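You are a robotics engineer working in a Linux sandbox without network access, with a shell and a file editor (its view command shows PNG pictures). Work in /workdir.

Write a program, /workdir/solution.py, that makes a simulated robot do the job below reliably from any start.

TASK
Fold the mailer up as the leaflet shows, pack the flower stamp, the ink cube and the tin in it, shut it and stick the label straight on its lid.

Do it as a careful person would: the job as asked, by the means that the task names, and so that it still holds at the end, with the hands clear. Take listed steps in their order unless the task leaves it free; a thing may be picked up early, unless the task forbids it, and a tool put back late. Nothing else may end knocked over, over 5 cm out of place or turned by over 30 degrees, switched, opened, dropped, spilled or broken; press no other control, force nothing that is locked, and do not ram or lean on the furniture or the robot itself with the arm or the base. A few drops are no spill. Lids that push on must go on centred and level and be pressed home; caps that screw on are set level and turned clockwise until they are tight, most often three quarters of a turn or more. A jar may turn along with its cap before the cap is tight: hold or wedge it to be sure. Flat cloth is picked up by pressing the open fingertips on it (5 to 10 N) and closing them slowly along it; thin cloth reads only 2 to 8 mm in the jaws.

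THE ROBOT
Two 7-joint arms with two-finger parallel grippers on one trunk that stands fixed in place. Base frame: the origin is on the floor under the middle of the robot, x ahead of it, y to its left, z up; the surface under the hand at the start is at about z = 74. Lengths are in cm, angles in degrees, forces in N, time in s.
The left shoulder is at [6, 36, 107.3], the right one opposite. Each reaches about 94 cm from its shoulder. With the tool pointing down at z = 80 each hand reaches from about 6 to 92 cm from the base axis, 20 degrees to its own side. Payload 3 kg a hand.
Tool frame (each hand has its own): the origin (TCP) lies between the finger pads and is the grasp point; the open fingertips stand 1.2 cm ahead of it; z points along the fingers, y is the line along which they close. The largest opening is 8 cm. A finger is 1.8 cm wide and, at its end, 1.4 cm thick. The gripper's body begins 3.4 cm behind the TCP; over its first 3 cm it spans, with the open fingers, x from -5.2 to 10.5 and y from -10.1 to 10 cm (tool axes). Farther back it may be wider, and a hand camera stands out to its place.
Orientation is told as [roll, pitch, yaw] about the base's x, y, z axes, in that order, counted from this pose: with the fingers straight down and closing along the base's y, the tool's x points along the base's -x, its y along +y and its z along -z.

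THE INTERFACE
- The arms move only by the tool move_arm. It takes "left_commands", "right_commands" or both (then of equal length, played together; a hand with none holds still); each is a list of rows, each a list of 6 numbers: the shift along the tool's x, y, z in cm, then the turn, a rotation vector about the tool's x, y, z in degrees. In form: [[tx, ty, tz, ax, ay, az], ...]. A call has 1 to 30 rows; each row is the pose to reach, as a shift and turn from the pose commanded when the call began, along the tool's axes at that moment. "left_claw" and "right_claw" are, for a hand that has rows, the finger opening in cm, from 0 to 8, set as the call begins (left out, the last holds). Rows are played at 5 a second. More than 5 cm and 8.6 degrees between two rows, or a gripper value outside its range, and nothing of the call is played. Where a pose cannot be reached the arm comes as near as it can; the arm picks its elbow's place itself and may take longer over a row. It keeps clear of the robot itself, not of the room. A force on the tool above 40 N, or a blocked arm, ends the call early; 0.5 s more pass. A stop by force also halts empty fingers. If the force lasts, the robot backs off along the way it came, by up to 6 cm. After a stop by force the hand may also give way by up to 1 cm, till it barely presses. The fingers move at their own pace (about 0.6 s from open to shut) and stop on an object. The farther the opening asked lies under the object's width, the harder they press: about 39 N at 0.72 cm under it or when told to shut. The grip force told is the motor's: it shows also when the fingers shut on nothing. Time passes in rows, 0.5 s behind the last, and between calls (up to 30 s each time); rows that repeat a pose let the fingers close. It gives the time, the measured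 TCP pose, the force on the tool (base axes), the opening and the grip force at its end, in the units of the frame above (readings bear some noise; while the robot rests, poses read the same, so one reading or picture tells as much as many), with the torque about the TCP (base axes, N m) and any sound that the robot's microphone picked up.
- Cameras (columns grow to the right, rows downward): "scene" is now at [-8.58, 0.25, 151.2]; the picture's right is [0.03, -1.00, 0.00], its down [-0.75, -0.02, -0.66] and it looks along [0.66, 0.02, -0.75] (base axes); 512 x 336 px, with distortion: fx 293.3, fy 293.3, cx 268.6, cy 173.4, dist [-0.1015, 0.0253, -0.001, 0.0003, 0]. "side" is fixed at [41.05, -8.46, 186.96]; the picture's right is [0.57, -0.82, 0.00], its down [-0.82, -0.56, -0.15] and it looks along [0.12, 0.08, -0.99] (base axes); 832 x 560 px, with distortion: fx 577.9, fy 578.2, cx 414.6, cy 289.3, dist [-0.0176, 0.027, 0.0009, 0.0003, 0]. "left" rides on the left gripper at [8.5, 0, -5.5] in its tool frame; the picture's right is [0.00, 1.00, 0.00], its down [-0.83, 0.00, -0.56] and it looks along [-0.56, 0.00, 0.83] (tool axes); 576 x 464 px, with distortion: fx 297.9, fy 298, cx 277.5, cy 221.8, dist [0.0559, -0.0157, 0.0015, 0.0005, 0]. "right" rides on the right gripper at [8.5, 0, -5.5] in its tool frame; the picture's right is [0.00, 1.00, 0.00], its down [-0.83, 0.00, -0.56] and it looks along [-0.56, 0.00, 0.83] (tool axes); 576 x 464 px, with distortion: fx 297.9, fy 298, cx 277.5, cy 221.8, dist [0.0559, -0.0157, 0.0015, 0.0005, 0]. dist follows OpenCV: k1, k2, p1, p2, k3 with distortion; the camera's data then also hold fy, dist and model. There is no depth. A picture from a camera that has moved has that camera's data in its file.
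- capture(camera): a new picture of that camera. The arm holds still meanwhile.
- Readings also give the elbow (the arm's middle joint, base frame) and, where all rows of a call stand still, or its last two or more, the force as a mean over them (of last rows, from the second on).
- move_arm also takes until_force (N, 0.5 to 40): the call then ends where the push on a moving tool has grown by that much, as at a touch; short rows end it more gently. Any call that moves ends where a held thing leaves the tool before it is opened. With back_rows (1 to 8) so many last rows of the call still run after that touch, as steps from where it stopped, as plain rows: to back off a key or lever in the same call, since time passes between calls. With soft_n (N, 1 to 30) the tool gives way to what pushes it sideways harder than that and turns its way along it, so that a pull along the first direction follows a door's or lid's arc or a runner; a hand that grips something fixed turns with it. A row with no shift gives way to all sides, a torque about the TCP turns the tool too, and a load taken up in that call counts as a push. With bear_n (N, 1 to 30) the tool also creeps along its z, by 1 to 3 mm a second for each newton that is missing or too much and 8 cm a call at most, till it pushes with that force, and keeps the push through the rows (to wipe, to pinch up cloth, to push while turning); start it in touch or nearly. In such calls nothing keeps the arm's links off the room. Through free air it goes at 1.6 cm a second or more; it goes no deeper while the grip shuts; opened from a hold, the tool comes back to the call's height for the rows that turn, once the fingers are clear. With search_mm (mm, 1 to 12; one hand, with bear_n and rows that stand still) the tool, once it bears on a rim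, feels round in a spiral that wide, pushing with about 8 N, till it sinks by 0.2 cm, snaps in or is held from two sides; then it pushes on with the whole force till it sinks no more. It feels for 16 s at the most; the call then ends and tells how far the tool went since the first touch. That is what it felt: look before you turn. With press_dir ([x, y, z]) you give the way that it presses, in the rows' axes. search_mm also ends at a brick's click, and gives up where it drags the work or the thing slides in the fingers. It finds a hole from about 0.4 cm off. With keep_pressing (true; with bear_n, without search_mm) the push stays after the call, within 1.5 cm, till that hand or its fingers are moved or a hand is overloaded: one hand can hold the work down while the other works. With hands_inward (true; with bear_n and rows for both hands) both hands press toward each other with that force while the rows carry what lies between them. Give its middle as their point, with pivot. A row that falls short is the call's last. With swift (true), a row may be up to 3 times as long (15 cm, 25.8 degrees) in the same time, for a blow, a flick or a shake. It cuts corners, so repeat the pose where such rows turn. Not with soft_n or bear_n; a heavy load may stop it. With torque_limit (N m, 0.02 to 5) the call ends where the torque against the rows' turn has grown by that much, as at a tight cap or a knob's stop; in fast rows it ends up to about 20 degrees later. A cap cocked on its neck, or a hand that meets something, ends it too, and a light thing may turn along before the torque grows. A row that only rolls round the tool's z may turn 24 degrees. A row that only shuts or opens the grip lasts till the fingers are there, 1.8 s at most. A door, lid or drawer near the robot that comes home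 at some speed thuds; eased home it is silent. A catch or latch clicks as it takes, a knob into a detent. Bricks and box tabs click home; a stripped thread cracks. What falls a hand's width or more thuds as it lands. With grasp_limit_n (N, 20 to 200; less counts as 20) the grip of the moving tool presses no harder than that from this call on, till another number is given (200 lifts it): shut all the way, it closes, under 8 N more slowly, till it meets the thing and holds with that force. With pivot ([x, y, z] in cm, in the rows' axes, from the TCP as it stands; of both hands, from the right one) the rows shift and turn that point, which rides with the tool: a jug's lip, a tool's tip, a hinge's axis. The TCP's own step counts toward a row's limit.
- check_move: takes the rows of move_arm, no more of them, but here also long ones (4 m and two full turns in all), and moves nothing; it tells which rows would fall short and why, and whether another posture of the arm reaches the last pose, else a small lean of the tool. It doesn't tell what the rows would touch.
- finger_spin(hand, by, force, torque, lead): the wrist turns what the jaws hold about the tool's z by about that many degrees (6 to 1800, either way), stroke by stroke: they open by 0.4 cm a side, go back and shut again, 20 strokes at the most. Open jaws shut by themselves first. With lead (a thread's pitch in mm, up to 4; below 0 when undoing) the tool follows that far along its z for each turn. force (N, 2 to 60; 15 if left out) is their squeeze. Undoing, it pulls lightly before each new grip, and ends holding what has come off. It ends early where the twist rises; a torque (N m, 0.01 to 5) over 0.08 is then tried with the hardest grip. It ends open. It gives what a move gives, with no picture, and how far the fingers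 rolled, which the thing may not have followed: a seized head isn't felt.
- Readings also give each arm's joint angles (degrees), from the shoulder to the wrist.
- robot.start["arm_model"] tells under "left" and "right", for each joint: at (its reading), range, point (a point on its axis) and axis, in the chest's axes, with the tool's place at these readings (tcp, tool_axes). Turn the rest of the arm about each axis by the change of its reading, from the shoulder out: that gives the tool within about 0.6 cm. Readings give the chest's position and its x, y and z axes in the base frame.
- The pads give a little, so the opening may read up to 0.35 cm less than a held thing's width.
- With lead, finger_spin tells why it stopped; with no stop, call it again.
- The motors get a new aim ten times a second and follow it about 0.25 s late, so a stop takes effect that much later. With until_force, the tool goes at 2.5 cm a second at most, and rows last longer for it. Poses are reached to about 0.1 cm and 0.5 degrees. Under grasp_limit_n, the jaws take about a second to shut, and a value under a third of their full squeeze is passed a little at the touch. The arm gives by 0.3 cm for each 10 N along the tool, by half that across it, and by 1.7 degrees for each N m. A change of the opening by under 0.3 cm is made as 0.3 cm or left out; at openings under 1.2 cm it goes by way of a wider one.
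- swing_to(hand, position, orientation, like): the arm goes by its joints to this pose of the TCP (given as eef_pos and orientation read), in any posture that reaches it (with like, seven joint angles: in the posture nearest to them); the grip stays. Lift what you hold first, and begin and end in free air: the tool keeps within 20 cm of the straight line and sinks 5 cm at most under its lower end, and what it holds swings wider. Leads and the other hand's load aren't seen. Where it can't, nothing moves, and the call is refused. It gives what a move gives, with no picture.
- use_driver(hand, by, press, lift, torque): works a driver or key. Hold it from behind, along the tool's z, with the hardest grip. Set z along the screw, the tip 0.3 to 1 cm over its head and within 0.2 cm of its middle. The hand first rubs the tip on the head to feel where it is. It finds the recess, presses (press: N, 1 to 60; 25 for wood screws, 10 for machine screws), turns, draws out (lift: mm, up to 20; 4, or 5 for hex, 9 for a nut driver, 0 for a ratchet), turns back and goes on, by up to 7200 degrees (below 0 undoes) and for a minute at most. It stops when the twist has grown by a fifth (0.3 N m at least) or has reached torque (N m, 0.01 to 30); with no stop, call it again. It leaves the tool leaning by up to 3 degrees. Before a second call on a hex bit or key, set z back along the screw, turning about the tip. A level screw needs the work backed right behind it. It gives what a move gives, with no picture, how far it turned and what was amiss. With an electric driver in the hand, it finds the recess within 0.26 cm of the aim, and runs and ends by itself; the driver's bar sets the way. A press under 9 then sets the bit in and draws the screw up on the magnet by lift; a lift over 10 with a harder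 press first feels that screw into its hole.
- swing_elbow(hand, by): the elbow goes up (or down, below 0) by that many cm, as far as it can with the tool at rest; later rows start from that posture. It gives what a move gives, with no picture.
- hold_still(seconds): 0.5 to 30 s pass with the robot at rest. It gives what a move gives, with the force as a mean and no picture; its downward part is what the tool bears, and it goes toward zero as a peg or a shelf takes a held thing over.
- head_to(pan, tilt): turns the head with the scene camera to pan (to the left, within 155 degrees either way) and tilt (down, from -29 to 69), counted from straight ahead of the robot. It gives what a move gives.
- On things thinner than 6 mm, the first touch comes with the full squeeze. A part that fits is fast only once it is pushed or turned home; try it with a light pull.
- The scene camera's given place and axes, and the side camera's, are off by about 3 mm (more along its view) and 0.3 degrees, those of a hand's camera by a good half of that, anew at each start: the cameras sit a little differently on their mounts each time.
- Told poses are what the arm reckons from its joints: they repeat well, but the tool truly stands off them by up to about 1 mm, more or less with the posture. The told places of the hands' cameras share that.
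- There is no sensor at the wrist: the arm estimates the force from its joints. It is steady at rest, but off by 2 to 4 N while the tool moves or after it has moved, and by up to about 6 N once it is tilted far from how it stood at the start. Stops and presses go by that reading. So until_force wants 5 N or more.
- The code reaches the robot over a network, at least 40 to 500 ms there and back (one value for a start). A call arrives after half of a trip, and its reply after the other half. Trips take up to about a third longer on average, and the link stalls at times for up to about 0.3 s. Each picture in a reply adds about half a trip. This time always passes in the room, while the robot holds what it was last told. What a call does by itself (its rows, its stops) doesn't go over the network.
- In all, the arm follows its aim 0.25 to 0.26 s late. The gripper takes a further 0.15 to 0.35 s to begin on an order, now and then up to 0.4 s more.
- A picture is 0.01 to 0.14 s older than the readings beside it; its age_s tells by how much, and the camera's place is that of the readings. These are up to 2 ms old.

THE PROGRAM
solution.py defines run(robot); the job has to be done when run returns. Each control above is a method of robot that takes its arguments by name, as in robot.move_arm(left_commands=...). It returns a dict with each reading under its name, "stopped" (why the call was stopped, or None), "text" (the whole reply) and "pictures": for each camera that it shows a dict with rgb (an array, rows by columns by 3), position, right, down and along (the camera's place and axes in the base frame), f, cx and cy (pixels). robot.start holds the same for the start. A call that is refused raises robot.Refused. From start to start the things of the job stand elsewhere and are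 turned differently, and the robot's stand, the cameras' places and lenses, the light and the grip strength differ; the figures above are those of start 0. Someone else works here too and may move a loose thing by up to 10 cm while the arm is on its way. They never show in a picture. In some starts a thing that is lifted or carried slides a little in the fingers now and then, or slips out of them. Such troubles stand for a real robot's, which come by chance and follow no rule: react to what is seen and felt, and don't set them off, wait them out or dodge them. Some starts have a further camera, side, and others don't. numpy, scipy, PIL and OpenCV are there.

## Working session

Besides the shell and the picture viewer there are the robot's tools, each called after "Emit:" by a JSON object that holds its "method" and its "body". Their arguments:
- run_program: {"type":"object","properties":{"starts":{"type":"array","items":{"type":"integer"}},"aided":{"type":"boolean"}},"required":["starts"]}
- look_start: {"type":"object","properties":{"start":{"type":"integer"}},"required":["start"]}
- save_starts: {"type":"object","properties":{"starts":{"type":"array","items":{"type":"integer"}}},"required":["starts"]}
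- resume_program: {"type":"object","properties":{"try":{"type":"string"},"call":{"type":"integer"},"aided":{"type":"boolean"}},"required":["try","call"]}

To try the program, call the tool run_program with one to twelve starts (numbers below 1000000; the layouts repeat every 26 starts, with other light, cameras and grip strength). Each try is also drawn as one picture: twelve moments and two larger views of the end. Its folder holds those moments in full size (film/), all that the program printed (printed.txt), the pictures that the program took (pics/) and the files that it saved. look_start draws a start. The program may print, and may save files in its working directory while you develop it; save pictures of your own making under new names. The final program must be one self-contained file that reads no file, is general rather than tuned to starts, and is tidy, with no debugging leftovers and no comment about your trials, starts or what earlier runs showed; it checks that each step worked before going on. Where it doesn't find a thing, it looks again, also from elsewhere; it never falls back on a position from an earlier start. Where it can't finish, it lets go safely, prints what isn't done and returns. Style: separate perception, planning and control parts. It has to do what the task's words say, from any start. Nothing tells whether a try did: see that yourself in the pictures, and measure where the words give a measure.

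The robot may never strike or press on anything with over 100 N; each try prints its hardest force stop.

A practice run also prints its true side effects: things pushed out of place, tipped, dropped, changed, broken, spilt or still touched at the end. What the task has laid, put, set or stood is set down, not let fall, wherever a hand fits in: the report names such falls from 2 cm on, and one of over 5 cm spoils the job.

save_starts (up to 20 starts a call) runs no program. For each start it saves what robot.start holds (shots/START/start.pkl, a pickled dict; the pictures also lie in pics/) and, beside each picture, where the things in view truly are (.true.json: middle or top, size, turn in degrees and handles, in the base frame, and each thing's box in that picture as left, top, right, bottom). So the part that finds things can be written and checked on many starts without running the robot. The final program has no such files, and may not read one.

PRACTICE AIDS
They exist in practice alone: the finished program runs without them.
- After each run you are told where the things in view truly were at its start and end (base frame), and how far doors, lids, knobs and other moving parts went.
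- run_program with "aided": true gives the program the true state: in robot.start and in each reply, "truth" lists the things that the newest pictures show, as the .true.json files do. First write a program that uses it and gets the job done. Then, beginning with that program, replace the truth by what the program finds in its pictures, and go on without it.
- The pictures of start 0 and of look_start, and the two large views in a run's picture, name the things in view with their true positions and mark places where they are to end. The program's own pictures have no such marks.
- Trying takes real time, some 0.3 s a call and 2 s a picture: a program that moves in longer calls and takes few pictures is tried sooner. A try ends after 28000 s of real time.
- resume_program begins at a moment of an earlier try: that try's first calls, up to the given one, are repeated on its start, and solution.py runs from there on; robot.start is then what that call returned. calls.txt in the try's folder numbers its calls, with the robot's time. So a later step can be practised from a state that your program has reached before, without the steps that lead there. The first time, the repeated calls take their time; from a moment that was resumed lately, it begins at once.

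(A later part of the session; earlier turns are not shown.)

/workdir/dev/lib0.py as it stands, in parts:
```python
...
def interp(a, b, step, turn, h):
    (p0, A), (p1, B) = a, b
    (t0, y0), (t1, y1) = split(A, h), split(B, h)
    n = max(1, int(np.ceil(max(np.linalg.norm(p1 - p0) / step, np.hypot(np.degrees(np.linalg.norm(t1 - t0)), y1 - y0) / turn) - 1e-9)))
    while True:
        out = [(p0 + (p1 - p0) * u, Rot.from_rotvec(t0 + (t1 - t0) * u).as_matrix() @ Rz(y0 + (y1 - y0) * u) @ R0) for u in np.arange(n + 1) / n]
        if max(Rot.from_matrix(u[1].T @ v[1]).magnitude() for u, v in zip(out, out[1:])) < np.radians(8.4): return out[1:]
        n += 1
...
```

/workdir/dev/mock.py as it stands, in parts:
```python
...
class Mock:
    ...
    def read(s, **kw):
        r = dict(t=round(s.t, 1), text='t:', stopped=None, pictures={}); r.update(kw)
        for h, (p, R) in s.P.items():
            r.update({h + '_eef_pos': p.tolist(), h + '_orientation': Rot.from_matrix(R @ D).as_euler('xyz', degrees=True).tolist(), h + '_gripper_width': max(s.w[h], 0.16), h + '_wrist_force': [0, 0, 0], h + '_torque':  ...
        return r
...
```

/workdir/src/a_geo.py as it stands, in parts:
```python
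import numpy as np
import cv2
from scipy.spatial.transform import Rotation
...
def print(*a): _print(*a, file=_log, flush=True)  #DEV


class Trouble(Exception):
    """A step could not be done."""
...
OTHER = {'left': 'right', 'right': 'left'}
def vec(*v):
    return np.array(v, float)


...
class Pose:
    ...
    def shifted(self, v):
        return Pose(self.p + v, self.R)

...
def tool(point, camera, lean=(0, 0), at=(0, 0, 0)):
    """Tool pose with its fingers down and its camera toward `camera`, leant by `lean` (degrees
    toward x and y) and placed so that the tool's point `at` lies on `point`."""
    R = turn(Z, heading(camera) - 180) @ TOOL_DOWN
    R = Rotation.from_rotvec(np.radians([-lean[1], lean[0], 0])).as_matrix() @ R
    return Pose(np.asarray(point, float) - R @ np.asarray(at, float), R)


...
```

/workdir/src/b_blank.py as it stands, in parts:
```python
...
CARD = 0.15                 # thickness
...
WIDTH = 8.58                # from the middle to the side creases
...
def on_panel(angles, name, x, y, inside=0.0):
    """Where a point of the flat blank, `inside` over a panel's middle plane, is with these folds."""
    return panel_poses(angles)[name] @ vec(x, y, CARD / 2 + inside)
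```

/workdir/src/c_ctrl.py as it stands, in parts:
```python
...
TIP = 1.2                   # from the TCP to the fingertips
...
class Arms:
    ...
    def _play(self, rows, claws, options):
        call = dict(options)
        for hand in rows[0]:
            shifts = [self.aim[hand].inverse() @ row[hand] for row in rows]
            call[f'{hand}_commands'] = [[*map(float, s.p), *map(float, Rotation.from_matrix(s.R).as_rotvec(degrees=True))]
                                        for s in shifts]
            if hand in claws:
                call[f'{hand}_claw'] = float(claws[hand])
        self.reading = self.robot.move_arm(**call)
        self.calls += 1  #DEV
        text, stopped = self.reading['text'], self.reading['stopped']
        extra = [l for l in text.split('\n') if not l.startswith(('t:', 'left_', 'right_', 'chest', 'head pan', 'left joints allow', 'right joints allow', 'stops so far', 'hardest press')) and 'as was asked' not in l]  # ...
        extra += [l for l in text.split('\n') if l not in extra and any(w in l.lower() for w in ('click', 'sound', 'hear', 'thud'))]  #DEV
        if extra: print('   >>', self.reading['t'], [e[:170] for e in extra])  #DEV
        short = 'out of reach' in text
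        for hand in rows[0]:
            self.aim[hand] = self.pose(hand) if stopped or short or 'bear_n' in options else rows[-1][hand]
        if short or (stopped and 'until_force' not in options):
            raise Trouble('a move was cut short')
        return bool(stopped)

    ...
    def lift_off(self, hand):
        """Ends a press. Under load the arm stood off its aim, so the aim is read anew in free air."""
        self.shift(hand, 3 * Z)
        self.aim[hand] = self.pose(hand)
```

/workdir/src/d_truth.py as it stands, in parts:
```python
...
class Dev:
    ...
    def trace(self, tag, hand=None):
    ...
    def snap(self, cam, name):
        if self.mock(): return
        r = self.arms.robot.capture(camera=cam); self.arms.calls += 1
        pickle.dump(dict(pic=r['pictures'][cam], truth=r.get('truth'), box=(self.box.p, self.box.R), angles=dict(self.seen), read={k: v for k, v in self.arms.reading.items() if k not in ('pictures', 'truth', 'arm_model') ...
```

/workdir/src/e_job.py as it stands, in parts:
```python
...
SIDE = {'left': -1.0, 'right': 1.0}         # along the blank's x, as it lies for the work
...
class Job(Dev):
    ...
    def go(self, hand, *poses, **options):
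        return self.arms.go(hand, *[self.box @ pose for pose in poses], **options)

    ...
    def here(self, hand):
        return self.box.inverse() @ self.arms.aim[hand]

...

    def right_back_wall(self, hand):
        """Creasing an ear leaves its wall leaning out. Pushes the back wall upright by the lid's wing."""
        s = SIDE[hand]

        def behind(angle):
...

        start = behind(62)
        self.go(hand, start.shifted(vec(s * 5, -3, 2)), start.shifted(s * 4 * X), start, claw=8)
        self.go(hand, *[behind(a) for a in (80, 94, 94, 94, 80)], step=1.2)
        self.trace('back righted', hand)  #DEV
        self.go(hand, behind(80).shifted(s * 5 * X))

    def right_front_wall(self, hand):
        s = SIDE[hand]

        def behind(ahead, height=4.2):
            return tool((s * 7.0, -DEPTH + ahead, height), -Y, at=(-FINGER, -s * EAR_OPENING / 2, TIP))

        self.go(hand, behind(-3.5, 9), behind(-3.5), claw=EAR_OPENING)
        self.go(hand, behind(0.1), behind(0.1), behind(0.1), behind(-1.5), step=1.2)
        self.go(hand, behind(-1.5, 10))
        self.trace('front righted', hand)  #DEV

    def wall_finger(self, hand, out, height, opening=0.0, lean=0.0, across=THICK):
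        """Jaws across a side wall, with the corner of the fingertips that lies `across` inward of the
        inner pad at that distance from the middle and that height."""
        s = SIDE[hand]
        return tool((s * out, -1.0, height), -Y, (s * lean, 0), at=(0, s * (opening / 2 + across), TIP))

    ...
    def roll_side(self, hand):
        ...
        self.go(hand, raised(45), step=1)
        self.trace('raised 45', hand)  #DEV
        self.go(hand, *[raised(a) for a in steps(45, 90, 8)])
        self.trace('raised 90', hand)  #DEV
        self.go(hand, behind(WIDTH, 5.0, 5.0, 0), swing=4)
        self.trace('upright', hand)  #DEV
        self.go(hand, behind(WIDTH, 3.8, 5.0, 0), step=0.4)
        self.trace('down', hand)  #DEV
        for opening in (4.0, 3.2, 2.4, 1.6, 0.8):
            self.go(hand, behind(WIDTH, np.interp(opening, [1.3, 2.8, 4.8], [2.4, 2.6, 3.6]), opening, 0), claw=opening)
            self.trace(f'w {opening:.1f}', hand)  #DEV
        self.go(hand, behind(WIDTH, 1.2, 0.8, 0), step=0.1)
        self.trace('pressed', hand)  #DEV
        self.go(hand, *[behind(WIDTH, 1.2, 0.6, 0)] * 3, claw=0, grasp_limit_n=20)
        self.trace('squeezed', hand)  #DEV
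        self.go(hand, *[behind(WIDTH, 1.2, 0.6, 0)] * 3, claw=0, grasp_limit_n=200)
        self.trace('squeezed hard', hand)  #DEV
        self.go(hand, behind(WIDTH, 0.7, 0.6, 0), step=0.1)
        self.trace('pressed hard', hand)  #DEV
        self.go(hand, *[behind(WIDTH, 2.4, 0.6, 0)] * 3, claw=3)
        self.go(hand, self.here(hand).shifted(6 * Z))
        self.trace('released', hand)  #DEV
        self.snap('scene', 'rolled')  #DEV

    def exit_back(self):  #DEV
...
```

Emit:
{"method": "resume_program", "body": {"try": "runs/032_start25", "call": 69, "aided": true}}

```text
start 25: the program ran to its end; ended at 255 s after 32 calls; force stops 0; side effects: kit box right inner is still touched; kit box left inner is still touched; picture: runs/040_start25/film.png
truly, at the start (base frame, cm): mailer middle [50.1, -3.6, 74.1], turned -84.0 degrees; flower stamp middle [59.6, 36.7, 75.8], turned -58.0 degrees; mailer inside top [50.5, -3.5, 74.2], turned -84.0 degrees; ink cube middle [52.3, 32.8, 75.8], turned -68.0 degrees; tin middle [44.9, 29.0, 75.7], turned -62.0 degrees; label middle [55.3, -38.5, 81.5], turned -76.0 degrees; mailer right back ear middle [60.1, -13.5, 74.1], turned to 0.0 degrees (shut 90.0, open 0.0); mailer right lid wing middle [69.0, -11.6, 74.1], turned to 0.0 degrees (shut 90.0, open 0.0); label feeder middle [59.5, -37.5, 77.7], turned -76.0 degrees; mailer right inner wall middle [52.1, -21.8, 74.1], turned to 0.0 degrees (shut 90.0, open 0.0); mailer right wall top middle [51.8, -18.5, 74.1], turned to 0.0 degrees (shut 90.0, open 0.0); mailer right outer wall middle [51.4, -15.2, 74.1], turned to -0.0 degrees (shut 90.0, open 0.0); mailer back wall middle [59.0, -2.6, 74.1], turned to -0.0 degrees (shut 90.0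, open 0.0); mailer lid middle [67.8, -1.6, 74.1], turned to -0.0 degrees (shut 90.0, open 0.0); project board middle [52.3, 32.8, 74.4], turned -62.0 degrees; mailer left inner wall middle [48.1, 14.6, 74.1], turned to 0.0 degrees (shut 90.0, open 0.0)
truly, at the end (base frame, cm): mailer middle [51.8, -3.8, 74.1], turned -89.0 degrees; flower stamp middle [59.6, 36.7, 75.8], turned -58.0 degrees; mailer inside top [52.2, -3.7, 74.2], turned -89.0 degrees; ink cube middle [52.3, 32.8, 75.8], turned -68.0 degrees; tin middle [44.9, 29.0, 75.7], turned -62.0 degrees; label middle [55.3, -38.5, 81.5], turned -76.0 degrees; mailer left inner wall middle [51.7, 3.7, 77.8], turned to 131.5 degrees (shut 90.0, open 0.0); mailer left outer wall middle [51.7, 4.8, 77.2], turned to 90.4 degrees (shut 90.0, open 0.0); mailer right inner wall middle [52.2, -22.1, 74.1], turned to 1.0 degrees (shut 90.0, open 0.0); mailer left front ear middle [48.3, 4.5, 77.2], turned to 90.2 degrees (shut 90.0, open 0.0); mailer left wall top middle [51.7, 4.6, 80.5], turned to 33.0 degrees (shut 90.0, open 0.0); mailer right wall top middle [52.1, -18.8, 74.1], turned to -0.9 degrees (shut 90.0, open 0.0); mailer left back ear middle [55.3, 4.7, 77.3], turned to 89.9 degrees (shut 90.0, open 0.0); mailer right outer wall middle [52.1, -15.5, 74.1], turned to -0.1 degrees (shut 90.0, open 0.0); mailer right front ear middle [46.0, -14.8, 77.0], turned to -0.9 degrees (shut 90.0, open 0.0); mailer front wall middle [45.8, -3.9, 77.2], turned to 86.5 degrees (shut 90.0, open 0.0)
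truly, parts that move: mailer right back ear turns from 90 (shut) to 0 (open) degrees: 0 at the start, -0.9 to 0 on the way, -0.9 at the end; mailer right lid wing turns from 90 (shut) to 0 (open) degrees: 0 at the start, 0 to 0.1 on the way, 0.1 at the end; mailer right inner wall turns from 90 (shut) to 0 (open) degrees: 0 at the start, 0 to 1.2 on the way, 1 at the end; mailer right wall top turns from 90 (shut) to 0 (open) degrees: 0 at the start, -1.1 to 0 on the way, -0.9 at the end; mailer right outer wall turns from 90 (shut) to 0 (open) degrees: -0 at the start, -0.1 to 0.1 on the way, -0.1 at the end; mailer back wall turns from 90 (shut) to 0 (open) degrees: -0 at the start, -0 to -0 on the way, -0 at the end; mailer lid turns from 90 (shut) to 0 (open) degrees: -0 at the start, -0 to 1.4 on the way, 1.4 at the end; mailer left inner wall turns from 90 (shut) to 0 (open) degrees: 0 at the start, 0 to 137 on the way, 131.5 at the end
```

```bash
cd /workdir && ./L 1 190 | sed 's/ q=.*//' | tail -n +7
```

```text
209 edge 21.23 floor 0.07: f~87 b~83 (51.7,-3.7,0.1 -89 0) Lfe=90 | l p=[-22.63  -1.06   1.28] F=[-1.8 -0.3 -0.5] w=0.0
212 40: f~87 b~83 (51.7,-3.7,0.1 -89 0) Lt=15 Li=24 Lfe=90 Lbe=87 | l p=[-21.28  -0.98   5.17] F=[-4.4 -1.1  0.7] w=0.0
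218 over: f~87 b~81 (51.7,-3.7,0.1 -89 0) Lt=9 Li=122 Lfe=90 Lbe=87 | l p=[-13.4   -0.97   5.23] F=[-1.6 -1.3  1.5] w=0.0
219 inner up: f~87 b~81 (51.7,-3.7,0.1 -89 0) Li=66 Lfe=90 | l p=[-18.36  -0.98   9.64] F=[-0.8  0.  -0.5] w=0.0
== +raise_side('left') call 14
227 pinched: f~85 b~83 (51.8,-3.7,0.1 -89 0) Li=89 Lfe=90 Lbe=87 | l p=[-15.27  -0.95   5.62] F=[-3.3 -0.4  4.5] w=0.15
229 30: f~85 (51.8,-3.7,0.1 -89 0) Lo=24 Lt=2 Li=73 Lfe=90 Lbe=87 | l p=[-13.83  -0.92   8.3 ] F=[-4.2 -0.1 -0.6] w=0.16
231 60: f~85 (51.8,-3.7,0.1 -89 0) Lo=54 Li=55 Lfe=90 Lbe=87 | l p=[-10.61  -0.93  10.72] F=[-5.6 -0.1  5. ] w=0.18
235 88: f~85 (51.8,-3.7,0.1 -89 0) Lo=85 Lt=-2 Li=36 Lfe=90 Lbe=89 | l p=[-6.64 -0.92 11.58] F=[-3.8 -0.9  8.9] w=0.18
238 opened: f~85 b~83 (51.8,-3.7,0.1 -89 0) Li=57 Lfe=90 Lbe=87 | l p=[-6.65 -0.9  11.67] F=[-0.5 -0.3  0.7] w=4.79
240 free: f~85 b~83 (51.8,-3.7,0.1 -89 0) Lo=45 Li=57 Lfe=90 | l p=[-17.5   -1.    13.37] F=[1.4 0.5 1.7] w=4.79
== +roll_side('left') call 23
243 raised 45: f~85 b~83 (51.8,-3.7,0.1 -89 0) Lo=72 Lt=4 Li=93 Lfe=90 Lbe=87 | l p=[-11.22  -1.03   6.25] F=[-0.6  0.2  0.6] w=5.08
245 raised 90: f~85 (51.8,-3.7,0.1 -89 0) Lo=90 Lt=2 Li=68 Lfe=92 Lbe=91 | l p=[-7.53 -0.96  7.83] F=[-2.8 -1.5  0.4] w=5.09
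248 upright: (51.8,-3.7,0.1 -89 0) F=87 Lo=90 Lt=6 Li=104 Lfe=90 Lbe=90 | l p=[-6.18 -1.01  6.25] F=[-1.   0.4  1. ] w=5.09
249 down: (51.8,-3.7,0.1 -89 0) F=87 Lo=90 Lt=7 Li=114 Lfe=90 Lbe=90 | l p=[-6.19 -0.98  5.08] F=[ 0.3 -0.5  1.6] w=5.09
251 w 4.0: (51.8,-3.7,0.1 -89 0) F=87 Lo=90 Lt=8 Li=126 Lfe=90 Lbe=90 | l p=[-6.68 -1.    4.45] F=[-1.2 -0.3  0.6] w=4.01
252 w 3.2: (51.8,-3.7,0.1 -89 0) F=86 Lo=90 Lt=8 Li=136 Lfe=92 Lbe=91 | l p=[-7.15 -0.95  4.13] F=[-4.2 -0.8  4. ] w=2.97
253 w 2.4: (51.8,-3.7,0.1 -89 0) F=86 Lo=90 Lt=17 Li=137 Lfe=90 Lbe=90 | l p=[-7.46 -1.04  3.78] F=[-1.7 -2.   0.9] w=2.34
   >> 255.1 ['stopped in row 1 (left hand): the held thing left the tool; the commanded pose is now the measured one']
['line 688, in run', 'e 1, in <module>', 'line 659, in roll_side', 'line 350, in go', 'line 247, in go', 'line 221, in move', 'line 243, in _play', "    raise Trouble('a move was cut short')
== end call 32
```

```bash
cd /workdir && python3 - <<'EOF'
s=open('src/c_ctrl.py').read()
s=s.replace("""        if short or (stopped and 'until_force' not in options):
            raise Trouble('a move was cut short')
""","""        if stopped and 'left the tool' in text:
            done = int(re.search(r'stopped in row (\\d+)', text).group(1)) - 1
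            return self._play(rows[min(done, len(rows) - 1):], claws, options)
        if short or (stopped and 'until_force' not in options):
            raise Trouble('a move was cut short')
""")
open('src/c_ctrl.py','w').write(s)
s=open('src/a_geo.py').read()
s=s.replace("import numpy as np\n","import re\n\nimport numpy as np\n",1)
open('src/a_geo.py','w').write(s)
EOF
./build "right_back_wall('left')" "right_front_wall('left')" "lift_flap('left')" "+raise_side('left')" "+roll_side('left')"
```

```text
(no output)
```

Emit:
{"method": "resume_program", "body": {"try": "runs/032_start25", "call": 69, "aided": true}}

```text
start 25: the program ran to its end; ended at 267 s after 40 calls; force stops 0; side effects: kit box right inner is still touched; picture: runs/041_start25/film.png
truly, at the start (base frame, cm): mailer middle [50.1, -3.6, 74.1], turned -84.0 degrees; flower stamp middle [59.6, 36.7, 75.8], turned -58.0 degrees; mailer inside top [50.5, -3.5, 74.2], turned -84.0 degrees; ink cube middle [52.3, 32.8, 75.8], turned -68.0 degrees; tin middle [44.9, 29.0, 75.7], turned -62.0 degrees; label middle [55.3, -38.5, 81.5], turned -76.0 degrees; mailer right back ear middle [60.1, -13.5, 74.1], turned to 0.0 degrees (shut 90.0, open 0.0); mailer right lid wing middle [69.0, -11.6, 74.1], turned to 0.0 degrees (shut 90.0, open 0.0); label feeder middle [59.5, -37.5, 77.7], turned -76.0 degrees; mailer right inner wall middle [52.1, -21.8, 74.1], turned to 0.0 degrees (shut 90.0, open 0.0); mailer right wall top middle [51.8, -18.5, 74.1], turned to 0.0 degrees (shut 90.0, open 0.0); mailer right outer wall middle [51.4, -15.2, 74.1], turned to -0.0 degrees (shut 90.0, open 0.0); mailer back wall middle [59.0, -2.6, 74.1], turned to -0.0 degrees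 (shut 90.0, open 0.0); mailer lid middle [67.8, -1.6, 74.1], turned to -0.0 degrees (shut 90.0, open 0.0); project board middle [52.3, 32.8, 74.4], turned -62.0 degrees; mailer left inner wall middle [48.1, 14.6, 74.1], turned to 0.0 degrees (shut 90.0, open 0.0)
truly, at the end (base frame, cm): mailer middle [51.7, -3.8, 74.1], turned -89.0 degrees; flower stamp middle [59.6, 36.7, 75.8], turned -58.0 degrees; mailer inside top [52.1, -3.8, 74.2], turned -89.0 degrees; ink cube middle [52.3, 32.8, 75.8], turned -68.0 degrees; tin middle [44.9, 29.0, 75.7], turned -62.0 degrees; label middle [55.3, -38.5, 81.5], turned -76.0 degrees; mailer right inner wall middle [52.2, -22.1, 74.1], turned to 1.0 degrees (shut 90.0, open 0.0); mailer right wall top middle [52.1, -18.8, 74.1], turned to -0.5 degrees (shut 90.0, open 0.0); mailer left inner wall middle [51.5, 5.8, 80.4], turned to 75.0 degrees (shut 90.0, open 0.0); mailer left wall top middle [51.5, 8.7, 79.2], turned to 35.4 degrees (shut 90.0, open 0.0); mailer right outer wall middle [52.0, -15.5, 74.1], turned to -0.6 degrees (shut 90.0, open 0.0); mailer left front ear middle [48.1, 4.5, 77.2], turned to 89.4 degrees (shut 90.0, open 0.0); mailer left outer wall middle [51.5, 6.7, 76.5], turned to 51.4 degrees (shut 90.0, open 0.0); mailer left back ear middle [55.1, 4.8, 77.3], turned to 86.8 degrees (shut 90.0, open 0.0); mailer left lid wing middle [58.6, 6.5, 86.1], turned to 1.4 degrees (shut 90.0, open 0.0); mailer right front ear middle [45.9, -14.8, 77.1], turned to -0.9 degrees (shut 90.0, open 0.0)
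truly, parts that move: mailer right back ear turns from 90 (shut) to 0 (open) degrees: 0 at the start, -0.9 to 0 on the way, -0.9 at the end; mailer right lid wing turns from 90 (shut) to 0 (open) degrees: 0 at the start, 0 to 0.1 on the way, 0.1 at the end; mailer right inner wall turns from 90 (shut) to 0 (open) degrees: 0 at the start, 0 to 1.2 on the way, 1 at the end; mailer right wall top turns from 90 (shut) to 0 (open) degrees: 0 at the start, -1.1 to 0.1 on the way, -0.5 at the end; mailer right outer wall turns from 90 (shut) to 0 (open) degrees: -0 at the start, -1.4 to 0.2 on the way, -0.6 at the end; mailer back wall turns from 90 (shut) to 0 (open) degrees: -0 at the start, -0 to -0 on the way, -0 at the end; mailer lid turns from 90 (shut) to 0 (open) degrees: -0 at the start, -0 to 1.4 on the way, 1.4 at the end; mailer left inner wall turns from 90 (shut) to 0 (open) degrees: 0 at the start, 0 to 135.9 on the way, 75 at the end
```

```bash
cd /workdir && ./L 1 190 | sed 's/ q=.*//' | tail -n +7 | sed 's/ Lfe=.. Lbe=..//'
```

```text
209 edge 21.23 floor 0.09: f~87 b~83 (51.7,-3.7,0.1 -89 0) Lfe=90 | l p=[-22.63  -0.96   1.26] F=[-0.7 -0.4  0.2] w=0.0
212 40: f~87 b~83 (51.7,-3.7,0.1 -89 0) Lt=18 Li=21 | l p=[-21.28  -1.02   5.16] F=[-4.5 -1.7  0.6] w=0.0
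218 over: f~87 b~83 (51.7,-3.7,0.1 -89 0) Lt=15 Li=116 | l p=[-13.38  -1.04   5.23] F=[-1.8 -0.6  1.5] w=0.0
219 inner up: f~87 b~83 (51.7,-3.7,0.1 -89 0) Lt=7 Li=63 Lfe=90 | l p=[-18.36  -1.05   9.68] F=[-0.7  0.7 -1.6] w=0.0
== +raise_side('left') call 14
227 pinched: f~89 b~81 (51.6,-3.7,0.1 -89 0) Lt=8 Li=82 | l p=[-15.29  -1.01   5.49] F=[-3.6  2.2  0.5] w=0.18
229 30: f~85 (51.6,-3.7,0.1 -88 0) Lo=26 Lt=8 Li=65 | l p=[-13.81  -1.04   8.3 ] F=[-4.6 -1.4 -0.3] w=0.18
231 60: f~85 (51.6,-3.7,0.1 -88 0) Lo=56 Lt=6 Li=47 | l p=[-10.63  -1.    10.71] F=[-5.1  0.8  4.8] w=0.19
235 88: f~85 (51.6,-3.7,0.1 -88 0) Lo=86 Lt=3 Li=28 | l p=[-6.7  -0.98 11.5 ] F=[-3.7  1.8  6.1] w=0.18
239 opened: f~85 b~85 (51.6,-3.7,0.1 -88 0) Lt=6 Li=51 | l p=[-6.72 -0.99 11.59] F=[-1.3 -0.7  0.4] w=4.8
241 free: f~85 b~85 (51.6,-3.7,0.1 -88 0) Lo=46 Lt=6 Li=51 Lfe=90 | l p=[-17.44  -1.02  13.39] F=[ 0.9  0.1 -0.3] w=4.8
== +roll_side('left') call 23
244 raised 45: f~85 (51.6,-3.7,0.1 -88 0) Lo=72 Lt=10 Li=86 | l p=[-11.3   -1.08   6.26] F=[-1.1 -1.4  1.9] w=5.12
246 raised 90: f~85 (51.6,-3.7,0.1 -88 0) Lo=90 Lt=7 Li=61 | l p=[-7.55 -1.12  7.79] F=[-1.6 -0.8 -0.3] w=5.12
249 upright: (51.6,-3.7,0.1 -88 0) F=87 Lo=90 Lt=12 Li=98 | l p=[-6.14 -0.98  6.2 ] F=[-1.4  0.5  2. ] w=5.13
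250 down: (51.6,-3.7,0.1 -88 0) F=87 Lo=90 Lt=13 Li=108 | l p=[-6.16 -1.07  5.01] F=[-1.9 -0.1  2.3] w=5.12
252 w 4.0: (51.7,-3.7,0.1 -89 0) F=86 Lo=91 Lt=15 Li=126 | l p=[-7.01 -0.99  4.45] F=[-8.7 -1.1  1.4] w=3.17
253 w 3.2: (51.7,-3.7,0.1 -89 0) F=86 Lo=90 Lt=15 Li=131 | l p=[-7.13 -1.02  3.99] F=[-2.6 -1.9  2.7] w=3.01
254 w 2.4: (51.7,-3.7,0.1 -89 0) F=86 Lo=90 Lt=18 Li=136 | l p=[-7.46 -1.04  3.8 ] F=[0.3 0.6 1.5] w=2.35
256 w 1.6: (51.7,-3.8,0.1 -89 0) F=86 Lo=90 Lt=40 Li=126 | l p=[-7.86 -1.09  3.69] F=[-0.1  0.1  1.9] w=1.62
257 w 0.8: (51.7,-3.8,0.2 -89 0) F=86 Lo=90 Lt=53 Li=125 | l p=[-8.26 -1.07  3.61] F=[0.5 0.3 0.1] w=0.8
260 pressed: (51.7,-3.8,0.1 -89 0) F=86 Lo=90 Lt=66 Li=111 | l p=[-8.2  -1.02  3.09] F=[-3.1 -4.8 16.7] w=0.87
261 squeezed: (51.7,-3.8,0.1 -89 0) F=86 Lo=90 Lt=71 Li=109 | l p=[-8.27 -1.01  3.07] F=[-3.4 -4.7 16.9] w=0.62
262 squeezed hard: (51.7,-3.8,0.1 -89 0) F=86 Lo=90 Lt=71 Li=109 | l p=[-8.27 -1.    3.07] F=[-3.4 -4.4 16.9] w=0.62
264 pressed hard: (51.7,-3.8,0.1 -89 0) F=86 Lo=90 Lt=72 Li=108 | l p=[-8.27 -0.99  3.05] F=[-6.6 -8.4 29. ] w=0.62
266 released: f~87 (51.7,-3.8,0.1 -89 0) Lo=52 Lt=35 Li=75 | l p=[-8.33 -1.06  9.62] F=[-0.9 -0.4 -1. ] w=3.02
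== end call 40
```

```bash
cd /workdir && ls runs/039_start25/film runs/041_start25/film; python3 -c "
import cv2
im=cv2.imread('runs/039_start25/film.png'); print(im.shape)
"; python3 - <<'EOF'
import json
d=json.load(open('/workdir/shots/25/pics/000_scene.true.json'))
t=d['things'] if isinstance(d,dict) else d
for x in t:
    if 'inner' in x['name'] or x['name']=='mailer': print(x)
EOF
```

```text
runs/039_start25/film:
00_183s.png
01_196s.png
02_207s.png
03_207s.png
04_218s.png
05_229s.png
06_243s.png
07_256s.png
08_269s.png
09_269s.png
10_269s.png
11_269s.png

runs/041_start25/film:
00_183s.png
01_196s.png
02_196s.png
03_209s.png
04_221s.png
05_233s.png
06_233s.png
07_246s.png
08_260s.png
09_267s.png
10_267s.png
11_267s.png
(1000, 1280, 3)
{'name': 'mailer', 'centre': [50.1, -3.6, 74.1], 'size': [17.1, 11.7, 0.2], 'yaw': -84.0, 'tilt': 0, 'foot_top_z': [74.0, 74.2], 'box': [249, 166, 295, 193]}
{'name': 'mailer right inner wall', 'centre': [52.1, -21.8, 74.1], 'handles': [[52.4, -24.1, 74.1]], 'moves': 'turns', 'axis': [-0.99, -0.11, 0.0], 'pivot': [51.8, -18.8, 74.1], 'now': 0.0, 'shut_open': [90.0, 0.0], 'box': [304, 163, 325, 186]}
{'name': 'mailer left inner wall', 'centre': [48.1, 14.6, 74.1], 'handles': [[47.8, 16.9, 74.1]], 'moves': 'turns', 'axis': [0.99, 0.11, 0.0], 'pivot': [48.4, 11.6, 74.1], 'now': 0.0, 'shut_open': [90.0, 0.0], 'box': [218, 173, 234, 197]}
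```

```bash
cd /workdir && python3 - <<'EOF'
s=open('src/e_job.py').read()
a=s.index("    def right_back_wall(self"); b=s.index("    def right_front_wall(self")
s=s[:a]+'''    def behind_wing(self, hand, angle):
        s = SIDE[hand]
        point = on_panel({'back': angle}, f'{hand} wing', s * 11.8, 19.5, -CARD / 2)
        return tool(point, s * X, (s * 35, 0), at=(0, -s * 4.0, TIP))

    def push_back_wall(self, hand):
        """Pushes the back wall upright by the lid's wing."""
        s, start = SIDE[hand], self.behind_wing(hand, 62)
        self.go(hand, start.shifted(vec(s * 5, -3, 2)), start.shifted(s * 4 * X), start, claw=8)
        self.go(hand, *[self.behind_wing(hand, a) for a in (80, 93, 93)], step=1.2)

    def leave_back_wall(self, hand):
        self.go(hand, self.behind_wing(hand, 80), self.behind_wing(hand, 80).shifted(SIDE[hand] * 5 * X), step=2)
        self.trace('back righted', hand)  #DEV

'''+s[b:]
a=s.index("        for opening in (4.0, 3.2, 2.4, 1.6, 0.8):"); b=s.index("        self.go(hand, self.here(hand).shifted(6 * Z))\n        self.trace('released'")
new='''        for opening in (4.0, 3.2, 2.4, 1.6, 0.8):
            self.go(hand, behind(WIDTH, np.interp(opening, [1.3, 2.8, 4.8], [2.4, 2.6, 3.6]), opening, 0), claw=opening)
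            self.trace(f'w {opening:.1f}', hand)  #DEV
            if opening == 2.4:
                self.arms.lift_off(OTHER[hand])
                self.push_back_wall(OTHER[hand])
                self.trace(f'pushed', hand)  #DEV
        self.go(hand, behind(WIDTH, 1.6, 0.8, 0), step=0.1)
        self.trace('pressed', hand)  #DEV
        self.go(hand, *[behind(WIDTH, 1.6, 0.6, 0)] * 3, claw=0, grasp_limit_n=20)
        self.trace('squeezed', hand)  #DEV
        self.go(hand, behind(WIDTH, 1.1, 0.6, 0), step=0.1)
        self.trace('pressed hard', hand)  #DEV
        self.leave_back_wall(OTHER[hand])
        self.go(hand, *[behind(WIDTH, 2.4, 0.6, 0)] * 3, claw=3)
'''
s=s[:a]+new+s[b:]
s+='''
    def closeup(self, name):  #DEV
        for k, (x, y) in enumerate(((-9, -2), (-20, -1))):  #DEV
            self.go('left', tool((x, y, 12), -X, (0, 0)).shifted(5 * Z), claw=8)  #DEV
            self.go('left', tool((x + 3, y, 9 if k == 0 else 3), -X, (0, 0)))  #DEV
            self.snap('left', f'{name}{k}')  #DEV
        self.go('left', self.here('left').shifted(8 * Z))  #DEV
'''
open('src/e_job.py','w').write(s)
EOF
./build "push_back_wall('left')" "leave_back_wall('left')" "right_front_wall('left')" "lift_flap('left')" "+raise_side('left')" "+roll_side('left')"
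```

```text
(no output)
```

Emit:
{"method": "resume_program", "body": {"try": "runs/032_start25", "call": 69, "aided": true}}

```text
start 25: the program ran to its end; ended at 273 s after 43 calls; force stops 0; side effects: none; picture: runs/042_start25/film.png
truly, at the start (base frame, cm): mailer middle [50.1, -3.6, 74.1], turned -84.0 degrees; flower stamp middle [59.6, 36.7, 75.8], turned -58.0 degrees; mailer inside top [50.5, -3.5, 74.2], turned -84.0 degrees; ink cube middle [52.3, 32.8, 75.8], turned -68.0 degrees; tin middle [44.9, 29.0, 75.7], turned -62.0 degrees; label middle [55.3, -38.5, 81.5], turned -76.0 degrees; mailer right back ear middle [60.1, -13.5, 74.1], turned to 0.0 degrees (shut 90.0, open 0.0); mailer right lid wing middle [69.0, -11.6, 74.1], turned to 0.0 degrees (shut 90.0, open 0.0); label feeder middle [59.5, -37.5, 77.7], turned -76.0 degrees; mailer right inner wall middle [52.1, -21.8, 74.1], turned to 0.0 degrees (shut 90.0, open 0.0); mailer right wall top middle [51.8, -18.5, 74.1], turned to 0.0 degrees (shut 90.0, open 0.0); mailer right outer wall middle [51.4, -15.2, 74.1], turned to -0.0 degrees (shut 90.0, open 0.0); mailer back wall middle [59.0, -2.6, 74.1], turned to -0.0 degrees (shut 90.0, open 0.0); mailer lid middle [67.8, -1.6, 74.1], turned to -0.0 degrees (shut 90.0, open 0.0); project board middle [52.3, 32.8, 74.4], turned -62.0 degrees; mailer left inner wall middle [48.1, 14.6, 74.1], turned to 0.0 degrees (shut 90.0, open 0.0)
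truly, at the end (base frame, cm): mailer middle [50.1, -2.4, 76.8], turned -91.0 degrees; flower stamp middle [59.6, 36.7, 75.8], turned -58.0 degrees; mailer inside top [50.5, -2.4, 76.8], turned -91.0 degrees; ink cube middle [52.3, 32.8, 75.8], turned -68.0 degrees; tin middle [44.9, 29.0, 75.7], turned -62.0 degrees; label middle [55.3, -38.5, 81.5], turned -76.0 degrees; mailer left wall top middle [52.3, 6.1, 83.5], turned to 33.4 degrees (shut 90.0, open 0.0); mailer left inner wall middle [51.7, 3.7, 81.8], turned to 97.2 degrees (shut 90.0, open 0.0); mailer left front ear middle [47.9, 5.7, 81.4], turned to 89.0 degrees (shut 90.0, open 0.0); mailer left outer wall middle [51.2, 6.2, 80.4], turned to 85.2 degrees (shut 90.0, open 0.0); mailer left back ear middle [54.3, 5.8, 79.2], turned to 89.2 degrees (shut 90.0, open 0.0); mailer right lid wing middle [59.5, -13.2, 85.6], turned to 1.4 degrees (shut 90.0, open 0.0); mailer front wall middle [45.4, -2.7, 81.6], turned to 86.5 degrees (shut 90.0, open 0.0); mailer left lid wing middle [59.8, 6.9, 87.0], turned to 1.3 degrees (shut 90.0, open 0.0); mailer back wall middle [56.7, -2.5, 77.9], turned to 88.8 degrees (shut 90.0, open 0.0); mailer lid middle [59.6, -3.1, 86.2], turned to 0.5 degrees (shut 90.0, open 0.0)
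truly, parts that move: mailer right back ear turns from 90 (shut) to 0 (open) degrees: 0 at the start, -0.9 to 0 on the way, -0.8 at the end; mailer right lid wing turns from 90 (shut) to 0 (open) degrees: 0 at the start, 0 to 2.2 on the way, 1.4 at the end; mailer right inner wall turns from 90 (shut) to 0 (open) degrees: 0 at the start, 0 to 0.9 on the way, 0.8 at the end; mailer right wall top turns from 90 (shut) to 0 (open) degrees: 0 at the start, -0.9 to 0 on the way, -0.8 at the end; mailer right outer wall turns from 90 (shut) to 0 (open) degrees: -0 at the start, -0.1 to 1.8 on the way, 0.2 at the end; mailer back wall turns from 90 (shut) to 0 (open) degrees: -0 at the start, -0 to 90.8 on the way, 88.8 at the end; mailer lid turns from 90 (shut) to 0 (open) degrees: -0 at the start, -0 to 1.1 on the way, 0.5 at the end; mailer left inner wall turns from 90 (shut) to 0 (open) degrees: 0 at the start, 0 to 132.7 on the way, 97.2 at the end
```

```bash
cd /workdir && ./L 1 190 | sed 's/ q=.*//' | tail -n +24 | sed 's/ Lfe=.. Lbe=..//'
```

```text
251 w 4.0: (51.7,-3.7,0.1 -89 0) F=87 Lo=88 Lt=32 Li=104 | l p=[-6.63 -1.05  4.39] F=[0.6 0.3 1.6] w=4.03
252 w 3.2: (51.7,-3.7,0.1 -89 0) F=86 Lo=88 Lt=33 Li=113 | l p=[-7.05 -1.04  4.04] F=[ 1.2 -0.8  1.5] w=3.2
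254 w 2.4: (51.7,-3.7,0.1 -89 0) F=86 Lo=90 Lt=34 Li=122 | l p=[-7.4  -1.07  3.77] F=[ 2.2 -1.   1.3] w=2.41
260 pushed: (51.4,-3.6,0.1 -90 0) F=86 B=90 Lo=89 Lt=32 Li=123 | l p=[-7.45 -1.03  3.74] F=[-0.  -0.1  0. ] w=2.42
261 w 1.6: (51.5,-3.7,0.1 -90 0) F=86 B=91 Lo=90 Lt=34 Li=133 | l p=[-7.79 -0.99  3.65] F=[ 0.8 -0.1  1.3] w=1.44
263 w 0.8: (51.5,-3.5,0.1 -90 0) F=86 B=91 Lo=90 Lt=48 Li=127 Rw=2 | l p=[-8.22 -0.96  3.56] F=[ 1.6 -0.3  0.7] w=0.89
265 pressed: (51.6,-3.5,0.1 -89 0) F=86 B=91 Lo=90 Lt=51 Li=126 Rw=2 | l p=[-8.26 -0.96  3.18] F=[-2.4 -3.5 10.9] w=0.84
267 squeezed: (51.6,-3.7,0.2 -89 1) F=87 B=91 Lo=90 Lt=54 Li=126 Rw=2 | l p=[-8.23 -0.93  3.17] F=[ 0.5 -1.4  9.4] w=0.59
268 pressed hard: (51.6,-3.7,0.2 -89 1) F=87 B=91 Lo=90 Lt=54 Li=125 Rw=2 | l p=[-8.21 -0.92  3.16] F=[-2.6 -4.9 21.3] w=0.59
270 back righted: (51.6,-3.7,0.2 -89 0) F=87 B=91 Lo=90 Lt=55 Li=125 | r p=[17.5   4.33 14.56] F=[-2.3 -2.5 -0.5] w=8.0
272 released: (50.1,-2.3,2.9 -91 19) F=86 B=89 Lo=85 Lt=34 Li=98 | l p=[-8.36 -1.02  9.54] F=[-0.5 -0.3 -1.4] w=3.01
== end call 43
```

```bash
cd /workdir && grep -n "25[0-9]\.[0-9] s" runs/041_start25/calls.txt | cut -c1-60; cat >> src/e_job.py <<'EOF'

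    def test_lock(self, hand):  #DEV
        def behind(out, height, opening, lean):  #DEV
            return self.wall_finger(hand, out + CARD / 2, height, opening, lean, -opening)  #DEV
        self.go(hand, behind(WIDTH, 2.4, 1.6, 0), claw=1.6)  #DEV
        self.go(hand, behind(WIDTH, 2.4, 0.9, 0), claw=0.9)  #DEV
        self.trace('0.9', hand)  #DEV
        for z in (1.6, 1.3, 1.0, 0.75):  #DEV
            self.go(hand, behind(WIDTH, z, 0.9, 0), step=0.1)  #DEV
            self.trace(f'pressed {z}', hand)  #DEV
        for k in range(2):  #DEV
            self.go(hand, *[behind(WIDTH, 0.75, 0.6, 0)] * 3, claw=0, grasp_limit_n=20)  #DEV
            self.trace('squeezed', hand)  #DEV
            self.go(hand, *[behind(WIDTH, 0.75, 0.6, 0)] * 3, claw=1.2)  #DEV
            self.trace('loose', hand)  #DEV
        self.go(hand, *[behind(WIDTH, 0.75, 0.6, 0)] * 3, claw=3)  #DEV
        self.go(hand, behind(WIDTH, 2.4, 0.6, 0))  #DEV
        self.trace('released', hand)  #DEV
        self.go(hand, self.here(hand).shifted(9 * Z), claw=8)  #DEV
        self.go(hand, tool((-5, -2, 13), -Y, (0, -10)))  #DEV
        self.snap(hand, 'c0')  #DEV
        self.go(hand, tool((-12, 0, 12), -Y, (-20, -10)))  #DEV
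        self.snap(hand, 'c1')  #DEV
EOF
./build "test_lock('left')"
```

```text
97:97 250.0 s move_arm
98:98 251.5 s move_arm
99:99 252.8 s move_arm
100:100 254.2 s move_arm
101:101 255.6 s move_arm
102:102 256.9 s move_arm
```

Emit:
{"method": "resume_program", "body": {"try": "runs/041_start25", "call": 100, "aided": true}}

```text
start 25: the program ran to its end; ended at 278 s after 17 calls; force stops 0; side effects: kit box right inner is still touched; picture: runs/043_start25/film.png
truly, at the start (base frame, cm): mailer middle [50.1, -3.6, 74.1], turned -84.0 degrees; flower stamp middle [59.6, 36.7, 75.8], turned -58.0 degrees; mailer inside top [50.5, -3.5, 74.2], turned -84.0 degrees; ink cube middle [52.3, 32.8, 75.8], turned -68.0 degrees; tin middle [44.9, 29.0, 75.7], turned -62.0 degrees; label middle [55.3, -38.5, 81.5], turned -76.0 degrees; mailer right back ear middle [60.1, -13.5, 74.1], turned to 0.0 degrees (shut 90.0, open 0.0); mailer right lid wing middle [69.0, -11.6, 74.1], turned to 0.0 degrees (shut 90.0, open 0.0); label feeder middle [59.5, -37.5, 77.7], turned -76.0 degrees; mailer right inner wall middle [52.1, -21.8, 74.1], turned to 0.0 degrees (shut 90.0, open 0.0); mailer right wall top middle [51.8, -18.5, 74.1], turned to 0.0 degrees (shut 90.0, open 0.0); mailer right outer wall middle [51.4, -15.2, 74.1], turned to -0.0 degrees (shut 90.0, open 0.0); mailer back wall middle [59.0, -2.6, 74.1], turned to -0.0 degrees (shut 90.0, open 0.0); mailer lid middle [67.8, -1.6, 74.1], turned to -0.0 degrees (shut 90.0, open 0.0); project board middle [52.3, 32.8, 74.4], turned -62.0 degrees; mailer left inner wall middle [48.1, 14.6, 74.1], turned to 0.0 degrees (shut 90.0, open 0.0)
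truly, at the end (base frame, cm): mailer middle [51.7, -3.8, 74.1], turned -89.0 degrees; flower stamp middle [59.6, 36.7, 75.8], turned -58.0 degrees; mailer inside top [52.1, -3.8, 74.2], turned -89.0 degrees; ink cube middle [52.3, 32.8, 75.8], turned -68.0 degrees; tin middle [44.9, 29.0, 75.7], turned -62.0 degrees; label middle [55.3, -38.5, 81.5], turned -76.0 degrees; mailer right inner wall middle [52.2, -22.1, 74.1], turned to 0.9 degrees (shut 90.0, open 0.0); mailer right wall top middle [52.1, -18.8, 74.1], turned to -0.5 degrees (shut 90.0, open 0.0); mailer left inner wall middle [51.5, 5.8, 80.3], turned to 74.1 degrees (shut 90.0, open 0.0); mailer right outer wall middle [52.0, -15.5, 74.1], turned to -0.5 degrees (shut 90.0, open 0.0); mailer left wall top middle [51.5, 8.7, 79.2], turned to 36.9 degrees (shut 90.0, open 0.0); mailer left lid wing middle [58.5, 6.5, 86.1], turned to 1.4 degrees (shut 90.0, open 0.0); mailer right front ear middle [45.9, -14.8, 77.1], turned to -0.9 degrees (shut 90.0, open 0.0); mailer left outer wall middle [51.5, 6.7, 76.5], turned to 51.5 degrees (shut 90.0, open 0.0); mailer right back ear middle [58.2, -14.6, 77.1], turned to -0.8 degrees (shut 90.0, open 0.0); mailer left back ear middle [55.2, 4.8, 77.3], turned to 86.6 degrees (shut 90.0, open 0.0)
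truly, parts that move: mailer right back ear turns from 90 (shut) to 0 (open) degrees: 0 at the start, -0.9 to 0 on the way, -0.8 at the end; mailer right lid wing turns from 90 (shut) to 0 (open) degrees: 0 at the start, 0 to 0.1 on the way, 0.1 at the end; mailer right inner wall turns from 90 (shut) to 0 (open) degrees: 0 at the start, 0 to 1.5 on the way, 0.9 at the end; mailer right wall top turns from 90 (shut) to 0 (open) degrees: 0 at the start, -1.5 to 0.7 on the way, -0.5 at the end; mailer right outer wall turns from 90 (shut) to 0 (open) degrees: -0 at the start, -2.7 to 0.2 on the way, -0.5 at the end; mailer back wall turns from 90 (shut) to 0 (open) degrees: -0 at the start, -0 to -0 on the way, -0 at the end; mailer lid turns from 90 (shut) to 0 (open) degrees: -0 at the start, -0 to 1.4 on the way, 1.1 at the end; mailer left inner wall turns from 90 (shut) to 0 (open) degrees: 0 at the start, 0 to 135.9 on the way, 74.1 at the end
```

```bash
cd /workdir && ./L 1 190 | sed 's/ q=.*//' | sed 's/ Lfe=.. Lbe=..//'; ls runs/043_start25/pics
```

```text
/workdir/runs/043_start25 05:19:15
== test_lock('left') call 0
257 0.9: (51.7,-3.8,0.3 -89 0) F=86 Lo=90 Lt=45 Li=129 Ro=-2 | l p=[-8.14 -1.    3.57] F=[ 2.4 -0.1 -0.6] w=1.03
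259 pressed 1.6: (51.7,-3.8,0.1 -89 0) F=86 Lo=90 Lt=50 Li=126 | l p=[-8.14 -0.94  3.24] F=[ 1.1 -2.4 11.2] w=1.01
261 pressed 1.3: (51.7,-3.8,0.2 -89 0) F=86 Lo=90 Lt=74 Li=104 Ro=-2 | l p=[-8.17 -0.92  3.08] F=[-1.1 -4.7 16.2] w=0.91
262 pressed 1.0: (51.7,-3.8,0.1 -89 0) F=86 Lo=90 Lt=74 Li=104 | l p=[-8.14 -0.91  3.08] F=[-3.  -6.6 22. ] w=0.93
264 pressed 0.75: (51.7,-3.8,0.1 -89 0) F=86 Lo=90 Lt=74 Li=103 | l p=[-8.14 -0.9   3.08] F=[-2.3 -5.9 27.6] w=0.93
265 squeezed: (51.7,-3.8,0.2 -89 1) F=86 Lo=90 Lt=74 Li=103 Ro=-3 | l p=[-8.22 -0.9   3.07] F=[-1.3 -6.1 27.7] w=0.81
267 loose: (51.7,-3.8,0.1 -89 0) F=86 Lo=90 Lt=68 Li=108 | l p=[-8.28 -0.91  3.15] F=[ 1.2 -1.   0.7] w=1.21
269 squeezed: (51.7,-3.8,0.1 -89 0) F=86 Lo=90 Lt=70 Li=111 | l p=[-8.27 -0.86  3.15] F=[0.3 0.5 2.1] w=0.6
271 loose: (51.7,-3.8,0.1 -89 0) F=86 Lo=90 Lt=68 Li=108 | l p=[-8.28 -0.89  3.15] F=[0.8 0.2 2.3] w=1.22
273 released: (51.7,-3.8,0.1 -89 0) F=86 Lo=89 Lt=61 Li=104 | l p=[-8.41 -0.96  3.52] F=[ 1.  -0.3 -1.3] w=3.02
== end call 17
159_left.json
159_left.png
161_left.json
161_left.png
```

```bash
cd /workdir && python3 -c "
import cv2,numpy as np
a=cv2.imread('runs/043_start25/pics/159_left.png');b=cv2.imread('runs/043_start25/pics/161_left.png')
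cv2.imwrite('tmp/a.png',cv2.resize(np.hstack([a,b]),None,fx=1.4,fy=1.4,interpolation=cv2.INTER_CUBIC))"
```

```text
(no output)
```

View /workdir/tmp/a.png

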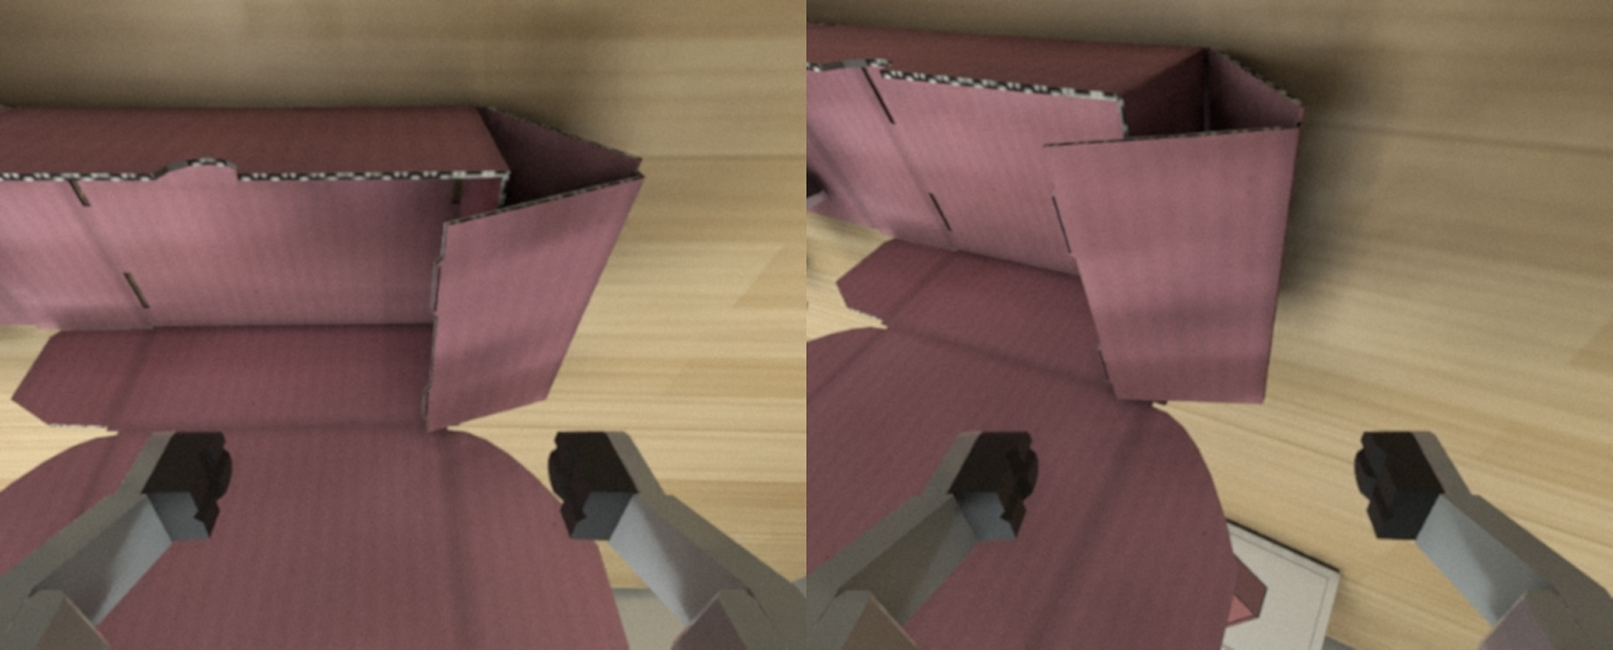

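```bash
cd /workdir && python3 - <<'EOF'
s=open('src/e_job.py').read()
a=s.index("    def test_lock(self")
s=s[:a]+'''    def test_lock(self, hand):  #DEV
        def behind(out, height, opening, lean):  #DEV
            return self.wall_finger(hand, out + CARD / 2, height, opening, lean, -opening)  #DEV
        self.go(hand, behind(WIDTH, 2.4, 1.6, 0), claw=1.6)  #DEV
        self.go(hand, behind(WIDTH, 2.4, 0.9, 0), claw=0.9)  #DEV
        self.trace('0.9', hand)  #DEV
        self.go(hand, behind(WIDTH, 1.05, 0.9, 0), step=0.1)  #DEV
        self.trace(f'pressed', hand)  #DEV
        for d in (0.15, 0.3, 0.45, 0.6, 0.75):  #DEV
            self.go(hand, behind(WIDTH + d, 1.05, 0.9, 0), step=0.04)  #DEV
            self.trace(f'swept {d}', hand)  #DEV
        self.go(hand, behind(WIDTH, 1.05, 0.9, 0), step=0.1)  #DEV
        self.trace(f'back', hand)  #DEV
        self.go(hand, *[behind(WIDTH, 1.05, 0.6, 0)] * 3, claw=0, grasp_limit_n=20)  #DEV
        self.trace('squeezed', hand)  #DEV
        self.go(hand, behind(WIDTH, 1.9, 0.6, 0))  #DEV
        self.go(hand, *[behind(WIDTH, 1.9, 0.6, 0)] * 3, claw=3)  #DEV
        self.go(hand, behind(WIDTH, 2.4, 0.6, 0))  #DEV
        self.go(hand, self.here(hand).shifted(9 * Z), claw=8)  #DEV
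        self.trace('released', hand)  #DEV
        self.go(hand, tool((-2, -2, 11), -Y, (15, -10)))  #DEV
        self.snap(hand, 'c0')  #DEV
'''
open('src/e_job.py','w').write(s)
EOF
./build "test_lock('left')"
```

```text
(no output)
```

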